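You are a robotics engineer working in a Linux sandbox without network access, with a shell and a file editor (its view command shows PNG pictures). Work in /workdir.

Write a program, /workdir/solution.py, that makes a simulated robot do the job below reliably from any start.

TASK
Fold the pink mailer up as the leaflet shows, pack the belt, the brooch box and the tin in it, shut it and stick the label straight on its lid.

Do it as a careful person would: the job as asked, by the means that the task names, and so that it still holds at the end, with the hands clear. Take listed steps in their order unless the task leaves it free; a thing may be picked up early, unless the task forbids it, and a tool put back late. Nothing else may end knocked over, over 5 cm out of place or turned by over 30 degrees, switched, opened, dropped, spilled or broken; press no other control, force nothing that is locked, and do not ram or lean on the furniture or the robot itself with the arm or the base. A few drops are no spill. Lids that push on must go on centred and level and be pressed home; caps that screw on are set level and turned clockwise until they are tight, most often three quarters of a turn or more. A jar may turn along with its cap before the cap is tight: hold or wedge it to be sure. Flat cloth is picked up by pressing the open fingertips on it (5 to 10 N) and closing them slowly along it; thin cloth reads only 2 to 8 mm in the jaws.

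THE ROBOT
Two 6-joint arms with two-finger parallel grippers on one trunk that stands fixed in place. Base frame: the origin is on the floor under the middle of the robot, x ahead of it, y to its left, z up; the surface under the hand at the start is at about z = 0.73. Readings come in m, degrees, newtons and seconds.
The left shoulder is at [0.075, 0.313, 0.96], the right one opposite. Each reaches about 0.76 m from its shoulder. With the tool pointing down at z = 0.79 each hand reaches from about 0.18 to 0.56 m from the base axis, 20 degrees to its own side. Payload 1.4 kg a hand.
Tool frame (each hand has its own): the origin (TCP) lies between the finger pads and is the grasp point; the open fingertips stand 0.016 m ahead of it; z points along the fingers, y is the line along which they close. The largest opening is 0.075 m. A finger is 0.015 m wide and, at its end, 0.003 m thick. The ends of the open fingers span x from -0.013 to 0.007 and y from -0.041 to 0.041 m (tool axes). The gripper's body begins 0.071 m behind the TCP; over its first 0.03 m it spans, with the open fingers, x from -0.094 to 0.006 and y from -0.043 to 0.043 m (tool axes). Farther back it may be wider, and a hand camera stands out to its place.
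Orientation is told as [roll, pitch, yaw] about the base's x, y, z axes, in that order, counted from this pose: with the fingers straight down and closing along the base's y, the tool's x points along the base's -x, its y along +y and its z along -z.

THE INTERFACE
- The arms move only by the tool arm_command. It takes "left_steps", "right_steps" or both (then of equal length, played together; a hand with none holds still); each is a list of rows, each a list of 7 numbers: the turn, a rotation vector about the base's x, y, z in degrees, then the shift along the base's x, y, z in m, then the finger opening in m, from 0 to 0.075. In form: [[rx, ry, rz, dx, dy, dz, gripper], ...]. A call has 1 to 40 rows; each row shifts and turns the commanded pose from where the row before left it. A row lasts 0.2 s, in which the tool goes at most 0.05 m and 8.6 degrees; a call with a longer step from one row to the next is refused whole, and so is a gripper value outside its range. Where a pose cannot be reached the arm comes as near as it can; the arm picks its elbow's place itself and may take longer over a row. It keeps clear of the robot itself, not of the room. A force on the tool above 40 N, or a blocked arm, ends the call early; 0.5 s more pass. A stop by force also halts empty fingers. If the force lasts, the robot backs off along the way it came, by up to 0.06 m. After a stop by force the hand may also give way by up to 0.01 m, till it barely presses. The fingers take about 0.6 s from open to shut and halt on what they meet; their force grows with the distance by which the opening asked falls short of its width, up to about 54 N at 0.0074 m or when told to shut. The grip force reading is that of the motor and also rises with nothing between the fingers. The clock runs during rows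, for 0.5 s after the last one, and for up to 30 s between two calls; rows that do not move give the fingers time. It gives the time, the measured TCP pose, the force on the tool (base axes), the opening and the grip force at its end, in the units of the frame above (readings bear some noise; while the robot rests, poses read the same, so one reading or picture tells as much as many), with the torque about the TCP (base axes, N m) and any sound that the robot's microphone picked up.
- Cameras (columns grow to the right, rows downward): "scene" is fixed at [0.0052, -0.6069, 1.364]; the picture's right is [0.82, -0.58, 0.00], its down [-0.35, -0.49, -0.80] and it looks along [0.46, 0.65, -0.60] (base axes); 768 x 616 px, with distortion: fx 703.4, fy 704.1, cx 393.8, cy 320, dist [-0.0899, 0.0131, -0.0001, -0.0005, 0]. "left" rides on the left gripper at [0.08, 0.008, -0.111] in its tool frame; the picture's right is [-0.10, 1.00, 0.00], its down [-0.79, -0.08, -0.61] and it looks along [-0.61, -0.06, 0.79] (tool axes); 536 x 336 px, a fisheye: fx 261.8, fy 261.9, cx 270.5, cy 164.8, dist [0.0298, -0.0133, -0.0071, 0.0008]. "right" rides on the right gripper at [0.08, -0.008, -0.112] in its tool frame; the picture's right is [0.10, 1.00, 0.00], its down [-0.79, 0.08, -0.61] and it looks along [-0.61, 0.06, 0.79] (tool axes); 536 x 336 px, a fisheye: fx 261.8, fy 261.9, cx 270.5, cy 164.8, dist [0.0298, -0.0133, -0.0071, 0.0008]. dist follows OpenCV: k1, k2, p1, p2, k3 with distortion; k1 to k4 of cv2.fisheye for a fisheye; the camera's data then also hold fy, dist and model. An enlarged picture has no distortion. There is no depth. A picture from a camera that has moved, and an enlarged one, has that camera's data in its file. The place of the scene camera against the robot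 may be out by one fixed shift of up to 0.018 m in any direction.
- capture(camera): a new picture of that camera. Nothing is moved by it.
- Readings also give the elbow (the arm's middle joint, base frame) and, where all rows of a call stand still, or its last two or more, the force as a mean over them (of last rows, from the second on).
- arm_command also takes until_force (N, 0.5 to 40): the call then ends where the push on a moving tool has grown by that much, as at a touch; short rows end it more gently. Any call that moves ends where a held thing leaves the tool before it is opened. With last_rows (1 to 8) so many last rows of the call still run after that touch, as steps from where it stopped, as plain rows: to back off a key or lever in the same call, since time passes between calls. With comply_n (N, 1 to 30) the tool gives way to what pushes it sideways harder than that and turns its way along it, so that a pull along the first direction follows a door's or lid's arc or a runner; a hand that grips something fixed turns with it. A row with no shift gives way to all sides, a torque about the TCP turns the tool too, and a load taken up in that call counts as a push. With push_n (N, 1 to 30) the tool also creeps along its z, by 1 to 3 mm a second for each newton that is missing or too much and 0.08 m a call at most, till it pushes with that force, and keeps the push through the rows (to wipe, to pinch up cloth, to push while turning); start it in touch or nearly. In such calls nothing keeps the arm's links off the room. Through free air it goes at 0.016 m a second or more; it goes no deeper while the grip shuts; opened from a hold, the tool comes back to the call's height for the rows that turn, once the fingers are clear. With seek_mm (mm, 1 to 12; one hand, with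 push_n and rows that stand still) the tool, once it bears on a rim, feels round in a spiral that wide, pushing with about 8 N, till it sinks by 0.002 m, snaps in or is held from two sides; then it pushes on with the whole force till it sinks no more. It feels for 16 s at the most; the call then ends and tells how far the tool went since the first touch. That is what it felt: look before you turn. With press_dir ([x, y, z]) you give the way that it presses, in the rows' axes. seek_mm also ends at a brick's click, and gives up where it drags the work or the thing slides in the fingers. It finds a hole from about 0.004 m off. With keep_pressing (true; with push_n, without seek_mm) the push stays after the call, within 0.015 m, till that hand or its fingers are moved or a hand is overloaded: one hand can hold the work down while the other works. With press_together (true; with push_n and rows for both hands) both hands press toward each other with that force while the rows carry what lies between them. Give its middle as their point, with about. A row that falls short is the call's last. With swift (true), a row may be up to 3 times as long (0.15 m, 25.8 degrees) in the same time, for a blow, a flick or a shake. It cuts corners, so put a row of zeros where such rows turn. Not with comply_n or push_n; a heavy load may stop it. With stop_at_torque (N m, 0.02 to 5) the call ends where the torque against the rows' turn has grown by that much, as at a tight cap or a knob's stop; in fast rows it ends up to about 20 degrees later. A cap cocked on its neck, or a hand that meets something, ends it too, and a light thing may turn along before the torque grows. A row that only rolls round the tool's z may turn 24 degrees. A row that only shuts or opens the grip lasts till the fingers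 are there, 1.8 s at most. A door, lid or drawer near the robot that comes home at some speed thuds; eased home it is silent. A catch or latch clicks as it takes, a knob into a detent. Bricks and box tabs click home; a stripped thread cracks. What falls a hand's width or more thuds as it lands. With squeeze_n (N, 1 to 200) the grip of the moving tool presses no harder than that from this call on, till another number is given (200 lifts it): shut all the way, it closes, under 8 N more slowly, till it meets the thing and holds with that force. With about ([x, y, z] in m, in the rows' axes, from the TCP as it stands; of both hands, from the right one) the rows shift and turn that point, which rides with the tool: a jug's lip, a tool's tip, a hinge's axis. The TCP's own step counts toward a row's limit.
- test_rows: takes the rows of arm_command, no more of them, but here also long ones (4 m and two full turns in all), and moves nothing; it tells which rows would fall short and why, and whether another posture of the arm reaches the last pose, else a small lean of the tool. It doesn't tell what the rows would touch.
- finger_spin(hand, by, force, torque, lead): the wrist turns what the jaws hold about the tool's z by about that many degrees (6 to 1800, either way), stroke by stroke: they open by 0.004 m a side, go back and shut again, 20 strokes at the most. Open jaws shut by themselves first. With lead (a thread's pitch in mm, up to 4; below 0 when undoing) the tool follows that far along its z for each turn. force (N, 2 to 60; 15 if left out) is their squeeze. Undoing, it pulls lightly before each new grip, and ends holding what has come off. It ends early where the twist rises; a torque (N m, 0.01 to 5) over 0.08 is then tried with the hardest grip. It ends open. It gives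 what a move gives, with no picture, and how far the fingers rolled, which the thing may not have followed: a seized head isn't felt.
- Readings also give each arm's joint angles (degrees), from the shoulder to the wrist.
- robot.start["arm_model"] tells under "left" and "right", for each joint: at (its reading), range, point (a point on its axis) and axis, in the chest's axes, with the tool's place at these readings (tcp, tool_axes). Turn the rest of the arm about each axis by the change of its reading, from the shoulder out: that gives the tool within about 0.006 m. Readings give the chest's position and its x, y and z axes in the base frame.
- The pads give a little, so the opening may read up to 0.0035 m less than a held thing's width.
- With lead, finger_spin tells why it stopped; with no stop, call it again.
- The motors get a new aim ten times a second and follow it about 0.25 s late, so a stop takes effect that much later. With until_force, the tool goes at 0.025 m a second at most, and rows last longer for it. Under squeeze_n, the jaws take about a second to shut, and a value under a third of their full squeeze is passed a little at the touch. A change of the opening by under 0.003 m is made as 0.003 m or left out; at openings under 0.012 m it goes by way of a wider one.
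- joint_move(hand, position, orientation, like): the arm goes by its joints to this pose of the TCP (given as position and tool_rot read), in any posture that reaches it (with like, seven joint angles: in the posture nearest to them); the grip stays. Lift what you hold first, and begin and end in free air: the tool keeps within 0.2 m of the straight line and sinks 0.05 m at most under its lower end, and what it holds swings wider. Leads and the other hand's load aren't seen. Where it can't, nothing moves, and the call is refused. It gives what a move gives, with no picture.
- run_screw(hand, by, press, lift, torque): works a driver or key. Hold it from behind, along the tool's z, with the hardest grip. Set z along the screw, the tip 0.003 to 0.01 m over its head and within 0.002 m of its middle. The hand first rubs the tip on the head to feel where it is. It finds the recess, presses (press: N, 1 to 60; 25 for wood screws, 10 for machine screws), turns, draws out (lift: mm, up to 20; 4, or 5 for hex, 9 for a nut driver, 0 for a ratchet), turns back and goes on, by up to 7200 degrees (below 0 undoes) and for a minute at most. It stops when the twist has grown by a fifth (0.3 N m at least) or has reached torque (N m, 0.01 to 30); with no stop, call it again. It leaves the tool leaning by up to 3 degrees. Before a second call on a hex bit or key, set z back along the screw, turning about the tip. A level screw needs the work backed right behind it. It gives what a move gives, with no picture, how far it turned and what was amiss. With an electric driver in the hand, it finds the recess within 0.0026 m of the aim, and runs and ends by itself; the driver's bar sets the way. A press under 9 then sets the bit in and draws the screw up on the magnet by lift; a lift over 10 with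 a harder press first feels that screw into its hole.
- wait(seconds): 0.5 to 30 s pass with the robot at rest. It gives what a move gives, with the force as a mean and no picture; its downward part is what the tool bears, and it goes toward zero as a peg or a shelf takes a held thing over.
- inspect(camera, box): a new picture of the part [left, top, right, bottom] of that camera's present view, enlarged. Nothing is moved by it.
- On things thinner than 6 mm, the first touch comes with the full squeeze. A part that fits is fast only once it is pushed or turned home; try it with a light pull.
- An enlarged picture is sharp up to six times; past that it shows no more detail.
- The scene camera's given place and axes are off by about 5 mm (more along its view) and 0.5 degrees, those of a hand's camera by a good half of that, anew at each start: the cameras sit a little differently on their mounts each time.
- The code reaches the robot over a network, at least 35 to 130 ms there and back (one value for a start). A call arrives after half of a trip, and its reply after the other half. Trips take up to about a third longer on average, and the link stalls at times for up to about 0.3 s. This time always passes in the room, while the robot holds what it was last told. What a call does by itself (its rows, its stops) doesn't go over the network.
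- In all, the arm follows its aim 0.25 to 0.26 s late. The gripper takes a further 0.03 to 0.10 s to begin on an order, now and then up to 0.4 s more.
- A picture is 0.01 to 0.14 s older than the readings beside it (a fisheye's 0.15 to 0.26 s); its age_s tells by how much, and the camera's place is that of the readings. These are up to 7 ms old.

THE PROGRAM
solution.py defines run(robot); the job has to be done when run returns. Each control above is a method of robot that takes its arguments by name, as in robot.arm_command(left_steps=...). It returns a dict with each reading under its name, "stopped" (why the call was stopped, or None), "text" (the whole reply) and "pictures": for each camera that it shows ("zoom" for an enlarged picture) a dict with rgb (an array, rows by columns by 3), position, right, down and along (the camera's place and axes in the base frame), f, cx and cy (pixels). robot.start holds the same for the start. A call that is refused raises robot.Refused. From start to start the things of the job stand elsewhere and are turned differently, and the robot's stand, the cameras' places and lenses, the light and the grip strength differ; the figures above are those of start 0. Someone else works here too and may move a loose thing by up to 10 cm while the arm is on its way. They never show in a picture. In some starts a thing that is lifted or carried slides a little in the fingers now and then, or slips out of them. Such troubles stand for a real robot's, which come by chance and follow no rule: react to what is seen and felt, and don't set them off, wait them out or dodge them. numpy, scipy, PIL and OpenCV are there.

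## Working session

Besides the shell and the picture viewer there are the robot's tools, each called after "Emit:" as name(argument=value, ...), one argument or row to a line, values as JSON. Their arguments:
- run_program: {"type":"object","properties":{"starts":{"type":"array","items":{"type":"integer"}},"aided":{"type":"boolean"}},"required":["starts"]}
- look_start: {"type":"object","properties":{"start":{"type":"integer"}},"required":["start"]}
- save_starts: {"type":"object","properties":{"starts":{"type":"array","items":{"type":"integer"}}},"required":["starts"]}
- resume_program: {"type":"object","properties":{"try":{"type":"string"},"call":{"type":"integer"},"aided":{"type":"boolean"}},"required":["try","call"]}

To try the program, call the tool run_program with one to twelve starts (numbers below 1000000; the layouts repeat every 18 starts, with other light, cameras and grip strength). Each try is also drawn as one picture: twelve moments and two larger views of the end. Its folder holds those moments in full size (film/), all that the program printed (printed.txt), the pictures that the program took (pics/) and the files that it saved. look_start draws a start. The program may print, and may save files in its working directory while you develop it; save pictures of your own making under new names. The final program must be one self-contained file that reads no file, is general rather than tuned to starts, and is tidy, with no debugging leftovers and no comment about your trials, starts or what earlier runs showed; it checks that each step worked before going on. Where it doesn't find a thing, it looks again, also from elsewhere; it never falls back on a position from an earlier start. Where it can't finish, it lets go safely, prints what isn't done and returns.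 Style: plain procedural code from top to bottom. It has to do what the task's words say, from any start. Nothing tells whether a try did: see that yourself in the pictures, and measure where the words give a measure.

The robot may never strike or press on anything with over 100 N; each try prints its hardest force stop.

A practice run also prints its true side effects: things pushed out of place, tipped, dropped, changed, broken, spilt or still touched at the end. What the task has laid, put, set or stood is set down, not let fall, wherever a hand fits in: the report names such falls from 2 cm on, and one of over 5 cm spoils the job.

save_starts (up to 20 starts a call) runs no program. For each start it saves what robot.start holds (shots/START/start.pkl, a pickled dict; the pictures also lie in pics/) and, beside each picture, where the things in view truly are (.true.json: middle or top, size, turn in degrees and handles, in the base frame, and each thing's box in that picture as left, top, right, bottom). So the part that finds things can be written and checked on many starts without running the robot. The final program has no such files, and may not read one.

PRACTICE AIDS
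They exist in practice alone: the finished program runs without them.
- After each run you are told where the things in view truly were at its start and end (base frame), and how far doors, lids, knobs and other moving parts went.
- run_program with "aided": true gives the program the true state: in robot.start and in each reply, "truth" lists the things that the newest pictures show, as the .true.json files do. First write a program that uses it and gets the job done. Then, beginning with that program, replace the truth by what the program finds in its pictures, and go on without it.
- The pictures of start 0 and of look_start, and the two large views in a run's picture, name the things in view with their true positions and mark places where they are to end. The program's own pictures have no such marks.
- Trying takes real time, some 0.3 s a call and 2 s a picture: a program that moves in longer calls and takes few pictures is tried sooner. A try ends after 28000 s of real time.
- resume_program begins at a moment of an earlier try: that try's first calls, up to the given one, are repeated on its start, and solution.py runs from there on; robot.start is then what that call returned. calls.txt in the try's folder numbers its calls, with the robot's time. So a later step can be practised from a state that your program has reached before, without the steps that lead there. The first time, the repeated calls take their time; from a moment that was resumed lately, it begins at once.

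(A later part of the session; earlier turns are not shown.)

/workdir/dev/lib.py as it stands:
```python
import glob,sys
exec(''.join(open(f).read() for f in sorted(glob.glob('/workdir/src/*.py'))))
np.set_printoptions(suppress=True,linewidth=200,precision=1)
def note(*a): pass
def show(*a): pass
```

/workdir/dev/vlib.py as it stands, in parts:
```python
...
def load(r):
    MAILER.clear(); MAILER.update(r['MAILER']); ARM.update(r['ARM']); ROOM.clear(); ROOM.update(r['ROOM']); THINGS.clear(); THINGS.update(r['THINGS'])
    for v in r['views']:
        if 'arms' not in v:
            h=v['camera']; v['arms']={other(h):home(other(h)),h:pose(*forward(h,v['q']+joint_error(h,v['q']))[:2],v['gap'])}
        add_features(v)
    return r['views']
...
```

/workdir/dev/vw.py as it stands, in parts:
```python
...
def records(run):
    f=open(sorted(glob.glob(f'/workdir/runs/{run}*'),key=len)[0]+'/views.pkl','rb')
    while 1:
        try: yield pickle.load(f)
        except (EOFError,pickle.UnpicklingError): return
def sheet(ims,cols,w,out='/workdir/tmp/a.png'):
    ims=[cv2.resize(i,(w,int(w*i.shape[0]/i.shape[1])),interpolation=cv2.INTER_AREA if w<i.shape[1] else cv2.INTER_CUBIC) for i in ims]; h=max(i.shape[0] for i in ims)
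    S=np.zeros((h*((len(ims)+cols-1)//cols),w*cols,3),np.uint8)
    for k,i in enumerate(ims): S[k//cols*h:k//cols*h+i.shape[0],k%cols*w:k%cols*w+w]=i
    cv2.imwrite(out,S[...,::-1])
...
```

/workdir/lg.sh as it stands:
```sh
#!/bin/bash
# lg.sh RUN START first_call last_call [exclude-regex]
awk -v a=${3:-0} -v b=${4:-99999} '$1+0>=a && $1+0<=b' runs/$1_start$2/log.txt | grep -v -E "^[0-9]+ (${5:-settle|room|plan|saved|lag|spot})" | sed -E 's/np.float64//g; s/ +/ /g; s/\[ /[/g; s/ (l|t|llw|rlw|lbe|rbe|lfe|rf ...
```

View /workdir/tmp/a.png

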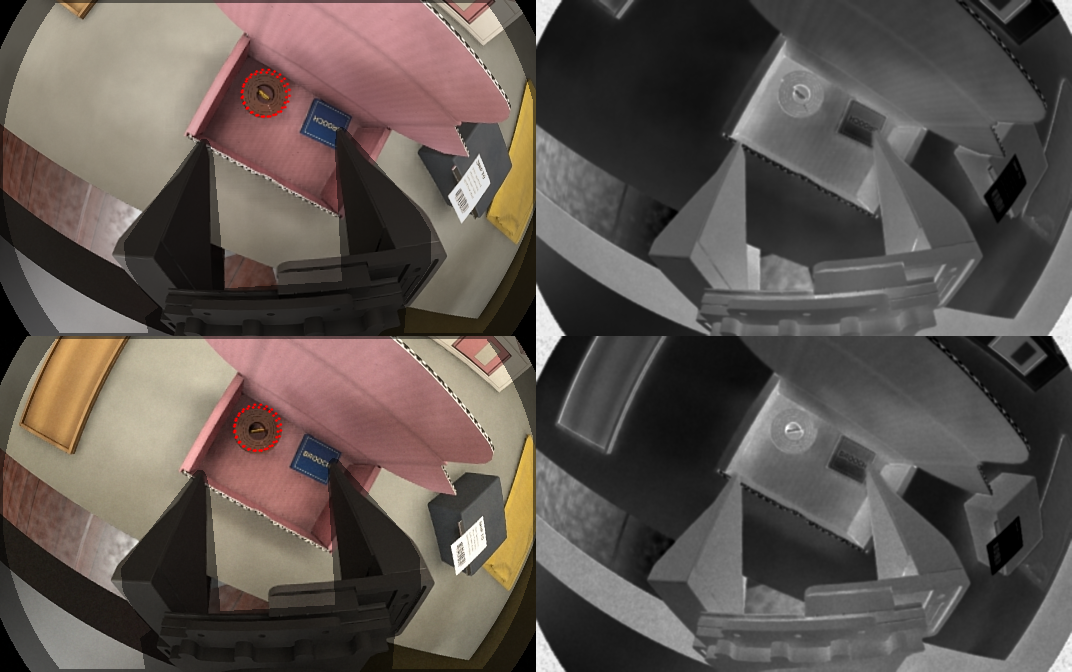

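```bash
cd /workdir; W=200 ./lg.sh 073 10 1340 1420 xxx | head -24; echo; grep -n "pinched 2.* r aim \[6" runs/073_start13/log.txt | cut -c1-60; W=200 ./lg.sh 073 13 1325 1400 "xxx" | head -22; grep -h " spot " runs/073_start*/log.txt | awk '{print $3, $(NF-4), $(NF-5), $(NF-3)}' | head -0; python3 - <<'E'
import re,glob,collections
D=collections.defaultdict(list)
for f in glob.glob('/workdir/runs/07[03]_start*/log.txt'):
    for l in open(f):
        m=re.match(r'\d+ spot (.*?) (\d) \[.*\] \S+ (\S+) off \[(.*)\]',l)
        if m: D[m[1]].append((float(m[3]),round(sum(float(x)**2 for x in m[4].split())**.5)))
for k,v in D.items(): print(k,sorted(v)[:9])
E
```

```text
1343 settle right 1 [0.2 0.9 -0.2]
1345 pinched 2.3 r aim [63. 54.9 90.5] is [63.3 54.4 90. ] M[372 -2 732] -93 t0 bw=90 fw=89 lwt=85 rfe=90 riw=92 row=90 rwt=87
1359 LOOK 3 moved [-2. 0.9] 0.0 M[372 -1 732] -93 t0 bw=90 fw=89 lwt=85 rfe=90 riw=92 row=90 rwt=87
1359 plan left 16.3
1373 settle left 3 [-1.2 0.5 -3.2]
1377 lag 3 r 45 extra 0.0 moved [1. -1. -0.] M[369 -3 732] -92 t0 bw=90 fw=90 rfe=90 riw=92 rlw=3 row=90 rwt=87 t=5
1379 lag 16 r 45 extra 0.3 moved [0. -1. -0.] M[368 -3 732] -91 t0 bw=90 fw=90 rfe=90 riw=92 rlw=4 row=90 rwt=87 t=5
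1381 lag 14 r 46 extra 1.7 moved [-2. -1. -0.] M[366 -5 732] -90 t0 bw=90 fw=90 rfe=90 riw=92 rlw=6 row=90 rwt=87 t=5
1383 lag 14 r 46 extra 2.9 moved [-2. -1. -0.] M[366 -5 732] -89 t0 bw=90 fw=90 rfe=90 riw=92 rlw=6 row=90 rwt=87 t=5
1385 lag 27 r 46 extra 3.0 moved [-3. -1. -1.] M[366 -5 732] -89 t0 bw=90 fw=90 rfe=90 riw=92 rlw=5 row=90 rwt=87 t=5
1387 lag 41 r 46 extra 3.0 moved [-5. -1. -0.] M[366 -5 732] -89 t0 bw=90 fw=90 rfe=90 riw=92 rlw=5 row=90 rwt=87 t=5
1389 lag 54 r 43 extra 3.0 moved [-6. -1. -0.] M[366 -5 732] -89 t0 bw=90 fw=90 rfe=90 riw=92 rlw=4 row=90 rwt=87 t=5
1391 lag 72 r 29 extra 3.0 moved [-9. -1. -0.] M[365 -5 732] -89 t0 bw=90 fw=90 rfe=90 riw=92 rlw=4 row=90 rwt=87 t=5
1393 lag 105 r 19 extra 3.0 moved [-11. 1. 0.] M[365 -5 731] -89 t0 bw=91 fw=90 rfe=90 riw=92 rlw=3 row=90 rwt=87 t=5
1395 lag 168 r 9 extra 3.0 moved [-12. 1. 0.] M[364 -5 732] -88 t0 bw=91 fw=90 lwt=85 rfe=90 riw=92 rlw=4 row=90 rwt=87 t=5
1397 lag -99 r 19 extra 3.0 moved [-15. 1. -0.] M[362 -6 731] -87 t0 bw=91 lwt=85 rfe=90 riw=92 rlw=5 row=90 rwt=87 t=4
1399 tuck l aim [-30.8 3.4 146.8] is [-35.4 52.2 149.8] M[362 -6 731] -87 t0 bw=91 lwt=85 rfe=90 riw=92 rlw=5 row=90 rwt=87 t=4
1413 LOOK 3 moved [-1.6 -7.1] 2.0 M[365 1 732] -91 t0 bw=91 fw=90 lwt=85 l=-2 rfe=90 riw=92 row=90 rwt=87

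246:1336 pinched 2.3 r aim [63.  54.8 90.5] is [63.  55.2 89
1328 settle right 3 [-1.5 -0.5 -0.2]
1334 settle right 2 [-0.7 -0.4 0.3]
1336 pinched 2.3 r aim [63. 54.8 90.5] is [63. 55.2 89.7] M[370 -16 731] -91 t0 bw=90 fw=89 rbe=90 rfe=90 riw=92 row=90 rwt=87
1350 LOOK 3 moved [-2. 2.] -1.0 M[371 -15 732] -92 t0 bw=90 fw=89 rbe=90 rfe=90 riw=92 row=90 rwt=87
1350 plan left 15.1
1362 settle left 3 [0.2 0.7 -0.6]
1366 lag -18 r 48 extra 0.0 moved [3. -1. -1.] M[370 -16 732] -91 t0 bw=90 rbe=90 rfe=90 riw=92 rlw=2 row=90 rwt=87 t=26
1368 lag -11 r 48 extra -0.7 moved [4. -1. -1.] M[370 -16 732] -91 t0 bw=90 rbe=90 rfe=90 riw=92 rlw=2 row=90 rwt=87 t=35
1370 lag -6 r 45 extra -0.7 moved [2. -1. -0.] M[369 -16 732] -90 t0 bw=90 rbe=90 rfe=90 riw=92 rlw=2 row=90 rwt=87 t=43
1372 lag -10 r 48 extra -0.7 moved [1. -1. -0.] M[369 -16 732] -90 t0 bw=90 rbe=90 rfe=90 riw=92 rlw=2 row=90 rwt=87 t=61
1374 lag -5 r 46 extra -0.7 moved [0. -1. -0.] M[369 -16 732] -90 t0 bw=90 rbe=90 rfe=90 riw=92 rlw=2 row=90 rwt=87 t=69
1376 lag 7 r 41 extra -0.7 moved [-2. -1. -0.] M[369 -16 732] -90 t0 bw=90 rbe=90 rfe=90 riw=92 rlw=2 row=90 rwt=87 t=72
1378 lag 9 r 37 extra 0.1 moved [-4. 1. -0.] M[369 -16 732] -90 t0 bw=90 rbe=90 rfe=90 riw=92 row=90 rwt=87 t=84
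1380 lag -6 r 44 extra 1.2 moved [-5. 1. 0.] M[369 -16 732] -90 t0 bw=90 rbe=90 rfe=90 riw=92 row=90 rwt=87 t=110
1382 lag 0 r 44 extra 0.4 moved [-4. 1. -0.] M[369 -16 732] -90 t0 bw=90 lwt=86 rbe=90 rfe=90 riw=92 row=90 rwt=87 t=117
1384 tuck l aim [-30.7 9.9 146.5] is [-31.8 11.1 147. ] M[369 -16 732] -90 t0 bw=90 lwt=86 rbe=90 riw=92 row=90 rwt=87 t=117
1398 LOOK 3 moved [1. -1.] 1.0 M[370 -16 732] -91 t0 bw=90 fw=90 rbe=90 rfe=90 riw=92 row=90 rwt=87 t=66
1398 plan left 46.7
tray [(0.5, 1), (0.5, 3), (0.5, 4), (0.5, 4), (0.5, 5), (0.5, 6), (0.6, 0), (0.6, 1), (0.6, 1)]
brooch box [(0.2, 0), (0.2, 1), (0.2, 1), (0.2, 2), (0.2, 11), (0.3, 1), (0.3, 2), (0.3, 2), (0.3, 2)]
belt [(0.1, 67), (0.2, 19), (0.2, 59), (0.2, 124), (0.2, 159), (0.3, 4), (0.3, 5), (0.3, 9), (0.4, 1)]
tin [(0.3, 2), (0.3, 3), (0.3, 3), (0.3, 5), (0.3, 6), (0.3, 6), (0.3, 6), (0.4, 1), (0.4, 3)]
label [(0.4, 252), (0.7, 1), (0.7, 1), (0.7, 2), (0.7, 2), (0.7, 3), (0.7, 4), (0.8, 2), (0.8, 2)]
```

```bash
cd /workdir; cat dev/trace.py dev/rows.py; grep -l "STOP" runs/073_start*/log.txt; python3 dev/trace.py 073 0 l 403 414 | cut -c1-200; W=200 ./lg.sh 073 0 385 420 "settle|saved"; grep "^409 \|^407 " runs/073_start0/calls.txt | cut -c1-300
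```

```text
# trace.py RUN START hand a b [state call] : measured pose (no flex) in the mailer's frame for each call
import sys,pickle,glob
exec(open('/workdir/dev/lib.py').read()); sys.path.insert(0,'/workdir/dev'); from vw import records
run=f'{sys.argv[1]}_start{sys.argv[2]}'; hs={'l':['left'],'r':['right'],'b':HANDS}[sys.argv[3]]; a,b=map(int,sys.argv[4:6])
r=[r for r in records(run) if r['n']<=b][-1]; ARM.update(r['ARM']); MAILER.update(r['MAILER'])
f=open(f'/workdir/runs/{run}/replies.pkl','rb')
while 1:
    try: n,k,kw,rep=pickle.load(f)
    except EOFError: break
    if a<=n<=b and k in('arm_command','wait'):
        STATE['reply']=rep; s=f"{n} {max([len(v) for v in kw.values() if isinstance(v,list)],default=0)}r sq{kw.get('squeeze_n','')}"
        for h in hs:
            q=read_joints(h); p,R=forward(h,q+joint_error(h,q))[:2]; z=R[:,2]@turn(MAILER['yaw']*UP)
            s+=f" | {in_mailer(p).round(1)} t{np.degrees(np.arccos(-z[2])):.0f} h{angle_of(z[0],z[1]):.0f} gap{read_gap(h):.1f} g{rep[h+'_grasp_force']:.0f} F{(vec(*rep[h+'_wrist_force'])@turn(MAILER['yaw']*UP)).round()}"
        print(s,rep.get('heard') or '',(rep['stopped'] or '')[:50])
# rows.py RUN a b : sum of rows and the readings' change
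import sys,pickle,glob,numpy as np
np.set_printoptions(suppress=True,precision=1,linewidth=220)
f=open('/workdir/runs/'+sys.argv[1]+'/replies.pkl','rb'); a,b=int(sys.argv[2]),int(sys.argv[3]); last=None
while True:
    try: n,k,kw,r=pickle.load(f)
    except EOFError: break
    if a<=n<=b and k=='arm_command':
        for h in('left','right'):
            if h+'_steps' in kw:
                s=np.array(kw[h+'_steps']); print(n,h[0],len(s),'told',1000*s[:,3:6].sum(0),s[:,:3].sum(0),'went',1000*(np.array(r[h+'_position'])-last[h+'_position']),'q',np.delete(r[h+'_joint angles'],2),'F',np.array(r[h+'_wrist_force']),f"gap {1000*r[h+'_finger_gap']:.1f}",(r['stopped'] or '')[:50])
    if 'left_position' in r: last=r
runs/073_start0/log.txt
runs/073_start10/log.txt
runs/073_start17/log.txt
403 9r sq | [-100.6   73.2   -1.2] t2 h-96 gap74.8 g0 F[1. 5. 5.]  
405 5r sq | [-101.3   72.1   -3. ] t3 h-101 gap74.2 g0 F[ 1. -3. 18.]  
407 5r sq12 | [-100.4   67.7   -3.4] t3 h-102 gap72.1 g13 F[ 0.  6. 16.]  
409 16r sq | [-98.4  70.6  14.4] t26 h90 gap52.4 g0 F[ 1.  3. -0.]  stopped in row 16 (left hand): the arm was blocked
411 17r sq | [-96.8  72.1  15.6] t26 h89 gap52.4 g0 F[-1.  2.  0.]  stopped in row 17 (left hand): the arm was blocked
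413 17r sq | [-96.4  70.1  14.4] t26 h89 gap52.4 g0 F[-0.  1. -1.]  stopped in row 17 (left hand): the arm was blocked
393 LOOK 6 moved [0.1 -3.2] 0.0 M[364 -34 734] -111 t3
393 place 35.9 [363.3 -44.5 730.8] -113.4 0
393 room left 0.0
409 STOP stopped in row 16 (left hand): the arm was blocked (hand on something 
411 STOP stopped in row 17 (left hand): the arm was blocked (hand on something 
413 STOP stopped in row 17 (left hand): the arm was blocked (hand on something 
413 TROUBLE an arm was stopped: stopped in row 17 (left hand): the arm was blocked (hand on something outside); the commanded pose is now the measured one
407 460.2 s arm_command
409 464.6 s arm_command
```

```bash
cd /workdir; cat > dev/s_lag.py <<'E'
import pickle,glob,numpy as np
from scipy.spatial.transform import Rotation as Ro
np.set_printoptions(suppress=True,precision=0,linewidth=200)
out=[]
for d in sorted(glob.glob('/workdir/runs/073_start*')):
    f=open(d+'/replies.pkl','rb'); cmd={}
    while 1:
        try: n,k,kw,r=pickle.load(f)
        except EOFError: break
        if not isinstance(r,dict) or 'left_position' not in r: continue
        meas={h:(1000*np.array(r[h+'_position']),Ro.from_euler('xyz',r[h+'_tool_rot'],degrees=True)) for h in('left','right')}
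        if k=='joint_move': cmd[kw['hand']]=(1000*np.array(kw['position']),Ro.from_euler('xyz',kw['orientation'],degrees=True))
        if k=='arm_command':
            for h in meas:
                if h in cmd and h+'_steps' in kw:
                    p,R=cmd[h]
                    for s in kw[h+'_steps']: p=p+1000*np.array(s[3:6]); R=Ro.from_rotvec(s[:3],degrees=True)*R
                    cmd[h]=(p,R); m=meas[h]
                    if r['stopped']: m=last[h]
                    out.append((np.linalg.norm(p-m[0]),np.degrees((R*m[1].inv()).magnitude()),d[-7:],n,h,bool(r['stopped']),p-m[0]))
            if r['stopped']: cmd=dict(meas)
        last=meas
for o in sorted(out,key=lambda o:-o[0])[:22]: print(round(o[0]),round(o[1]),*o[2:])
print([ (round(o[0]),round(o[1]),*o[2:5]) for o in out if o[5]])
E
python3 dev/s_lag.py
```

```text
129 23 _start0 413 left True [-93.  61. -65.]
123 22 start10 503 left True [-90.  57. -63.]
123 23 _start0 411 left True [-89.  57. -63.]
123 22 start13 419 left False [-96.  40. -65.]
122 10 _start0 409 left True [-94.  56. -55.]
122 22 start10 501 left True [-90.  54. -62.]
120 22 start13 469 left False [-93.  40. -64.]
119 21 start13 513 left False [-91.  40. -65.]
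118 21 start17 503 left False [-92.  36. -65.]
115 21 _start4 411 right False [-96. -26. -57.]
114 11 start10 499 left True [-92.  53. -43.]
114 20 start17 459 left False [-87.  38. -63.]
112 19 start13 369 left False [-84.  36. -64.]
110 21 _start4 361 right False [-92. -26. -55.]
108 19 _start0 365 left False [-77.  48. -59.]
108 22 start17 993 left False [-76.  42. -64.]
108 22 start17 991 left False [-76.  42. -64.]
107 22 start17 995 left False [-76.  41. -63.]
106 20 _start4 865 left False [-76.  44. -59.]
106 19 start15 443 right False [-90. -23. -51.]
106 20 _start4 867 left False [-76.  44. -59.]
106 20 _start4 869 left False [-76.  44. -59.]
[(122, 10, '_start0', 409, 'left'), (123, 23, '_start0', 411, 'left'), (4, 0, '_start0', 411, 'right'), (129, 23, '_start0', 413, 'left'), (2, 0, '_start0', 413, 'right'), (114, 11, 'start10', 499, 'left'), (122, 22, 'start10', 501, 'left'), (5, 1, 'start10', 501, 'right'), (123, 22, 'start10', 503, 'left'), (4, 0, 'start10', 503, 'right'), (78, 13, 'start17', 248, 'right')]
```

```bash
cd /workdir; cat > dev/s_moved.py <<'E'
import pickle,glob,numpy as np,sys
for d in sorted(glob.glob('/workdir/runs/'+sys.argv[1]+'_start*')):
    try: f=open(d+'/replies.pkl','rb')
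    except: continue
    last={}; ev=[]
    while 1:
        try: n,k,kw,r=pickle.load(f)
        except Exception: break
        if not isinstance(r,dict): continue
        for t in r.get('truth',[]):
            if 'centre' in t and 'now' not in t:
                c=1000*np.array(t['centre']); nm=t['name']
                if nm in last and np.linalg.norm(c-last[nm])>20 and 'left_position' in r:
                    dist=min(np.linalg.norm(1000*np.array(r[h+'_position'])-c) for h in('left','right'))
                    if dist>70: ev.append((n,nm,round(np.linalg.norm(c-last[nm])),round(dist)))
                last[nm]=c
    print(d[-11:],ev[:8])
E
python3 dev/s_moved.py '07[0-3]'; ls runs/073_start13; grep -il "someone\|slip" runs/07*/*.txt | head
```

```text
/070_start0 [(407, 'pink mailer', 50, 84), (626, 'pink mailer', 34, 86)]
/070_start1 [(486, 'pink mailer', 73, 90), (751, 'pink mailer', 43, 108), (755, 'pink mailer', 32, 128), (859, 'pink mailer', 25, 167), (894, 'pink mailer', 32, 85)]
070_start12 [(679, 'pink mailer', 24, 94)]
070_start14 []
070_start16 [(287, 'pink mailer', 85, 86)]
/070_start3 []
/070_start4 [(409, 'pink mailer', 51, 85)]
/070_start5 [(567, 'pink mailer', 78, 86), (1046, 'pink mailer', 24, 82)]
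/070_start7 [(327, 'pink mailer', 78, 85), (976, 'pink mailer', 21, 81)]
/070_start8 [(416, 'pink mailer', 81, 90)]
/071_start3 []
/072_start3 []
/073_start0 [(703, 'pink mailer', 58, 84), (946, 'pink mailer', 36, 94), (966, 'pink mailer', 20, 96), (1055, 'brooch box', 62, 108), (1084, 'brooch box', 74, 113), (1111, 'brooch box', 56, 110), (1140, 'brooch box', 67, 121), (1165, 'brooch box', 59, 117)]
073_start10 [(640, 'pink mailer', 68, 85), (785, 'pink mailer', 31, 85), (950, 'pink mailer', 21, 102), (955, 'pink mailer', 21, 101), (1046, 'pink mailer', 20, 87)]
073_start11 []
073_start13 [(643, 'pink mailer', 33, 89), (953, 'pink mailer', 21, 96), (958, 'pink mailer', 21, 92)]
073_start15 [(753, 'pink mailer', 101, 85), (904, 'pink mailer', 176, 90), (1143, 'pink mailer', 175, 84)]
073_start17 [(677, 'pink mailer', 60, 87), (971, 'pink mailer', 20, 92), (1079, 'pink mailer', 20, 91), (1084, 'pink mailer', 20, 89), (1186, 'pink mailer', 20, 90)]
/073_start2 []
/073_start4 [(678, 'pink mailer', 48, 86), (923, 'pink mailer', 27, 88)]
/073_start6 []
/073_start9 []
calls.txt
film
film.png
log.txt
pics
printed.txt
replies.pkl
solution.py
state_0.pkl
state_1011.pkl
state_1101.pkl
state_1316.pkl
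state_1471.pkl
state_1580.pkl
state_1642.pkl
state_165.pkl
state_1763.pkl
state_1898.pkl
state_205.pkl
state_255.pkl
state_347.pkl
state_397.pkl
state_447.pkl
state_497.pkl
state_541.pkl
state_619.pkl
state_764.pkl
state_913.pkl
views.pkl
```

```bash
cd /workdir
python3 - <<'E'
exec(open('dev/vlib.py').read())
R=[r for r in records('073_start13') if r['kind']=='look']
for r in R: print(r['n'],len(r['views']),r['names'],{''.join(w[0] for w in k.split()):round(t['now']) for k,t in r['truth'].items() if 'now' in t and abs(t['now'])>1.5},r['truth']['pink mailer']['tilt'])
r=[r for r in R if r['n']==913][0]
sheet([v['rgb'] for v in r['views']],3,536)
E
```

```text
205 6 ('front wall',) {} 0
255 6 ('front wall',) {'fw': 9} 0
347 6 ('front wall',) {'fw': 82} 0
397 6 ('front wall', 'back wall', 'lid') {'fw': 82} 0
447 6 ('front wall', 'back wall', 'lid') {'fw': 81} 0
497 6 ('front wall', 'back wall', 'lid') {'fw': 81} 0
541 6 ('front wall', 'back wall', 'lid') {'fw': 81, 'bw': 7, 'l': -2} 6
619 6 ('front wall', 'back wall', 'lid') {'fw': 81, 'bw': 80} 0
657 3 ('back wall',) {'fw': 89, 'bw': 78} 0
764 6 ('front wall', 'back wall', 'right front ear', 'right back ear') {'fw': 82, 'bw': 73, 'rfe': 91, 'rbe': 87} 0
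806 3 ('back wall',) {'fw': 90, 'bw': 73, 'rfe': 91, 'rbe': 87} 0
913 6 ('front wall', 'back wall', 'left front ear', 'left back ear') {'fw': 82, 'bw': 72, 'rfe': 91, 'lfe': 90, 'rbe': 87, 'lbe': 89} 0
947 3 ('left front ear', 'left back ear') {'fw': 82, 'bw': 91, 'rfe': 91, 'lfe': 90, 'rbe': 88, 'lbe': 89} 0
1011 6 ('back wall', 'left back ear', 'left outer wall', 'left wall top', 'left inner wall') {'fw': 88, 'bw': 91, 'rfe': 91, 'low': 90, 'lfe': 90, 'rbe': 87, 'lbe': 90, 'lwt': 86, 'liw': 93} 0
1037 3 () {'fw': 88, 'bw': 91, 'rfe': 91, 'low': 90, 'lfe': 90, 'rbe': 87, 'lbe': 90, 'lwt': 87, 'liw': 93} 0
1101 6 ('right outer wall', 'right wall top', 'right inner wall') {'fw': 89, 'bw': 91, 'row': 90, 'rfe': 90, 'low': 90, 'lfe': 90, 'rwt': 87, 'rbe': 90, 'lbe': 90, 'lwt': 86, 'riw': 92, 'liw': 93} 0
1316 6 ('lid',) {'fw': 89, 'bw': 90, 'row': 90, 'rfe': 90, 'low': 90, 'lfe': 90, 'rwt': 87, 'rbe': 90, 'lbe': 90, 'lwt': 86, 'riw': 92, 'liw': 93} 0
1350 3 ('lid', 'tuck', 'left lid wing') {'fw': 89, 'bw': 90, 'row': 90, 'rfe': 90, 'low': 90, 'lfe': 90, 'rwt': 87, 'rbe': 90, 'lbe': 90, 'lwt': 86, 'riw': 92, 'liw': 93} 0
1398 3 ('lid', 'tuck') {'fw': 90, 'bw': 90, 'row': 90, 'rfe': 90, 'low': 90, 'lfe': 90, 'rwt': 87, 'rbe': 90, 'lbe': 90, 'lwt': 86, 'riw': 92, 'liw': 93, 't': 66} 0
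1471 6 ('lid', 'tuck', 'left lid wing') {'fw': 90, 'bw': 90, 'row': 90, 'rfe': 90, 'low': 90, 'lfe': 90, 'rwt': 87, 'rbe': 90, 'lbe': 90, 'lwt': 86, 'riw': 92, 'liw': 93, 'llw': 91, 't': 66} 0
1509 3 ('lid', 'tuck', 'right lid wing') {'fw': 90, 'bw': 90, 'row': 90, 'rfe': 90, 'low': 90, 'lfe': 90, 'rwt': 87, 'rbe': 90, 'lbe': 90, 'lwt': 86, 'riw': 92, 'liw': 93, 'llw': 91, 't': 66} 0
1580 6 ('lid', 'tuck', 'right lid wing') {'fw': 90, 'bw': 90, 'row': 90, 'rfe': 90, 'low': 90, 'lfe': 90, 'rwt': 87, 'rbe': 90, 'lbe': 90, 'lwt': 86, 'riw': 92, 'liw': 93, 'rlw': 89, 'llw': 91, 't': 66} 0
1642 6 ('lid', 'tuck') {'fw': 89, 'bw': 91, 'row': 90, 'rfe': 90, 'low': 90, 'lfe': 90, 'rwt': 87, 'rbe': 90, 'lbe': 90, 'lwt': 86, 'riw': 92, 'liw': 94, 'l': 91, 'rlw': 89, 'llw': 91, 't': 88} 0
1763 6 () {'fw': 89, 'bw': 91, 'row': 90, 'rfe': 90, 'low': 90, 'lfe': 90, 'rwt': 87, 'rbe': 90, 'lbe': 90, 'lwt': 86, 'riw': 92, 'liw': 94, 'l': 91, 'rlw': 89, 'llw': 91, 't': 88} 0
1898 6 () {'fw': 89, 'bw': 91, 'row': 90, 'rfe': 90, 'low': 90, 'lfe': 90, 'rwt': 87, 'rbe': 90, 'lbe': 90, 'lwt': 86, 'riw': 92, 'liw': 94, 'l': 92, 'rlw': 89, 'llw': 91, 't': 88} 0
```

View /workdir/tmp/a.png

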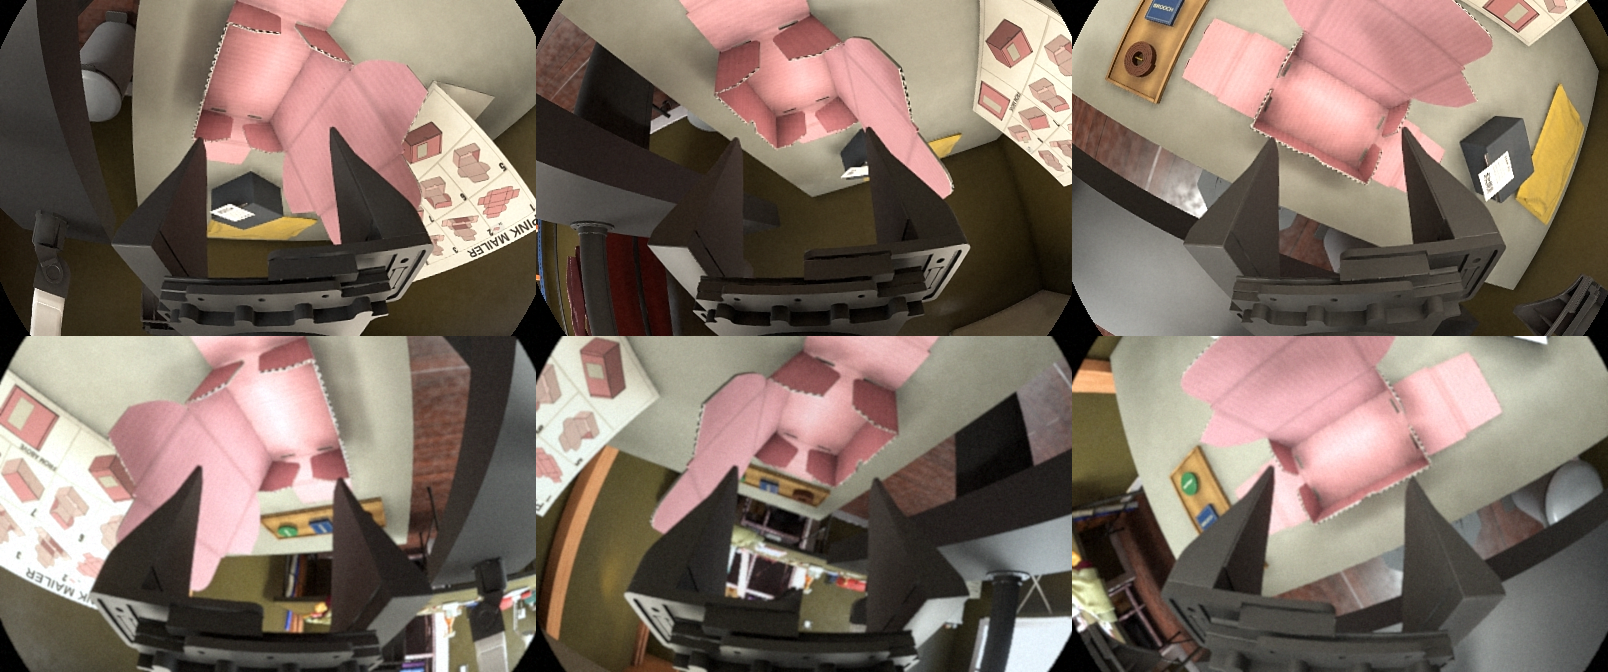

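```bash
cd /workdir; for d in runs/073_start* ; do echo -n "${d#runs/}: "; grep " pried " $d/log.txt | sed -E 's/ +/ /g; s/\[ /[/g' | awk '{printf "%s %s %s y%s | ", $1,$3,$4,$7}' ; echo; done; grep -h " pried " runs/073_start13/log.txt | cut -c1-170;  python3 dev/trace.py 073 13 l 411 421 | cut -c1-200;  python3 dev/trace.py 073 13 l 505 515 | cut -c1-200
```

```text
073_start0: 182 64.5 l y-75.8 | 366 51.0 l y71.5 | 
073_start10: 228 66.1 l y-75.8 | 402 50.5 l y71.5 | 452 52.4 l y71.5 | 
073_start11: 
073_start13: 228 70.7 r y-75.8 | 370 50.9 l y71.5 | 420 52.4 l y71.5 | 470 52.1 l y71.5 | 514 63.5 l y71.5 | 
073_start15: 208 53.1 r y-75.8 | 256 55.2 r y-75.8 | 400 52.1 r y71.5 | 444 51.9 r y71.5 | 486 51.4 r y71.5 | 530 52.5 r y71.5 | 578 53.6 r y71.5 | 622 53.6 r y71.5 | 
073_start17: 188 64.8 r y-75.8 | 460 51.4 l y71.5 | 504 61.4 l y71.5 | 
073_start2: 271 67.5 l y-75.8 | 
073_start4: 226 64.4 l y-75.8 | 362 52.8 r y71.5 | 412 63.4 r y71.5 | 
073_start6: 188 67.2 r y-75.8 | 482 62.7 l y71.5 | 
073_start9: 
228 pried 70.7 r aim [ 35.  -75.8  15.8] is [ 32.7 -76.1  18.4] M[364 -40 731] -90 t0 fw=29
370 pried 50.9 l aim [-99.   71.5  17.9] is [-98.8  65.9  14.9] M[369 -42 732] -88 t0 fw=82 lfe=-1
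420 pried 52.4 l aim [-99.   71.5  17.9] is [-94.4  77.9  16.6] M[366 -44 732] -88 t0 fw=81 lfe=-1 t=-1
470 pried 52.1 l aim [-99.   71.5  17.9] is [-94.5  74.3  16. ] M[354 -45 732] -88 t0 fw=81 lbe=1 lfe=-1 t=-1
514 pried 63.5 l aim [-99.   71.5  17.9] is [-95.7  72.   17.8] M[351 -45 734] -88 t2 bw=31 fw=81 lbe=6 lfe=-1 low=2 t=-1
411 1r sq | [-96.7  81.2   8.7] t2 h-79 gap73.7 g0 F[-0. -0.  0.]  
413 9r sq | [-96.5  79.8   1.3] t2 h-81 gap73.7 g0 F[-0. -1.  4.]  
415 5r sq | [-96.5  79.5  -1.1] t1 h-82 gap73.3 g0 F[ 1. -3. 18.]  
417 5r sq12 | [-95.3  77.6  -1.6] t2 h-71 gap53.6 g0 F[ 0.  4. 16.]  
419 16r sq | [-97.6  70.9   8.8] t25 h89 gap52.4 g0 F[ 1.  6. 21.]  
505 1r sq | [-98.7  77.7   6.4] t2 h-89 gap74.1 g0 F[-1.  0.  0.]  
507 9r sq | [-97.4  78.5  -0.7] t2 h-84 gap73.7 g0 F[2. 1. 4.]  
509 5r sq | [-97.   77.6  -2.5] t2 h-82 gap73.7 g0 F[ 2.  2. 18.]  
511 5r sq12 | [-96.   72.2  -2.3] t3 h-75 gap68.8 g16 F[ 2.  5. 17.]  
513 16r sq | [-99.1  65.   10.2] t24 h88 gap63.5 g10 F[-1.  4. 22.]  
```

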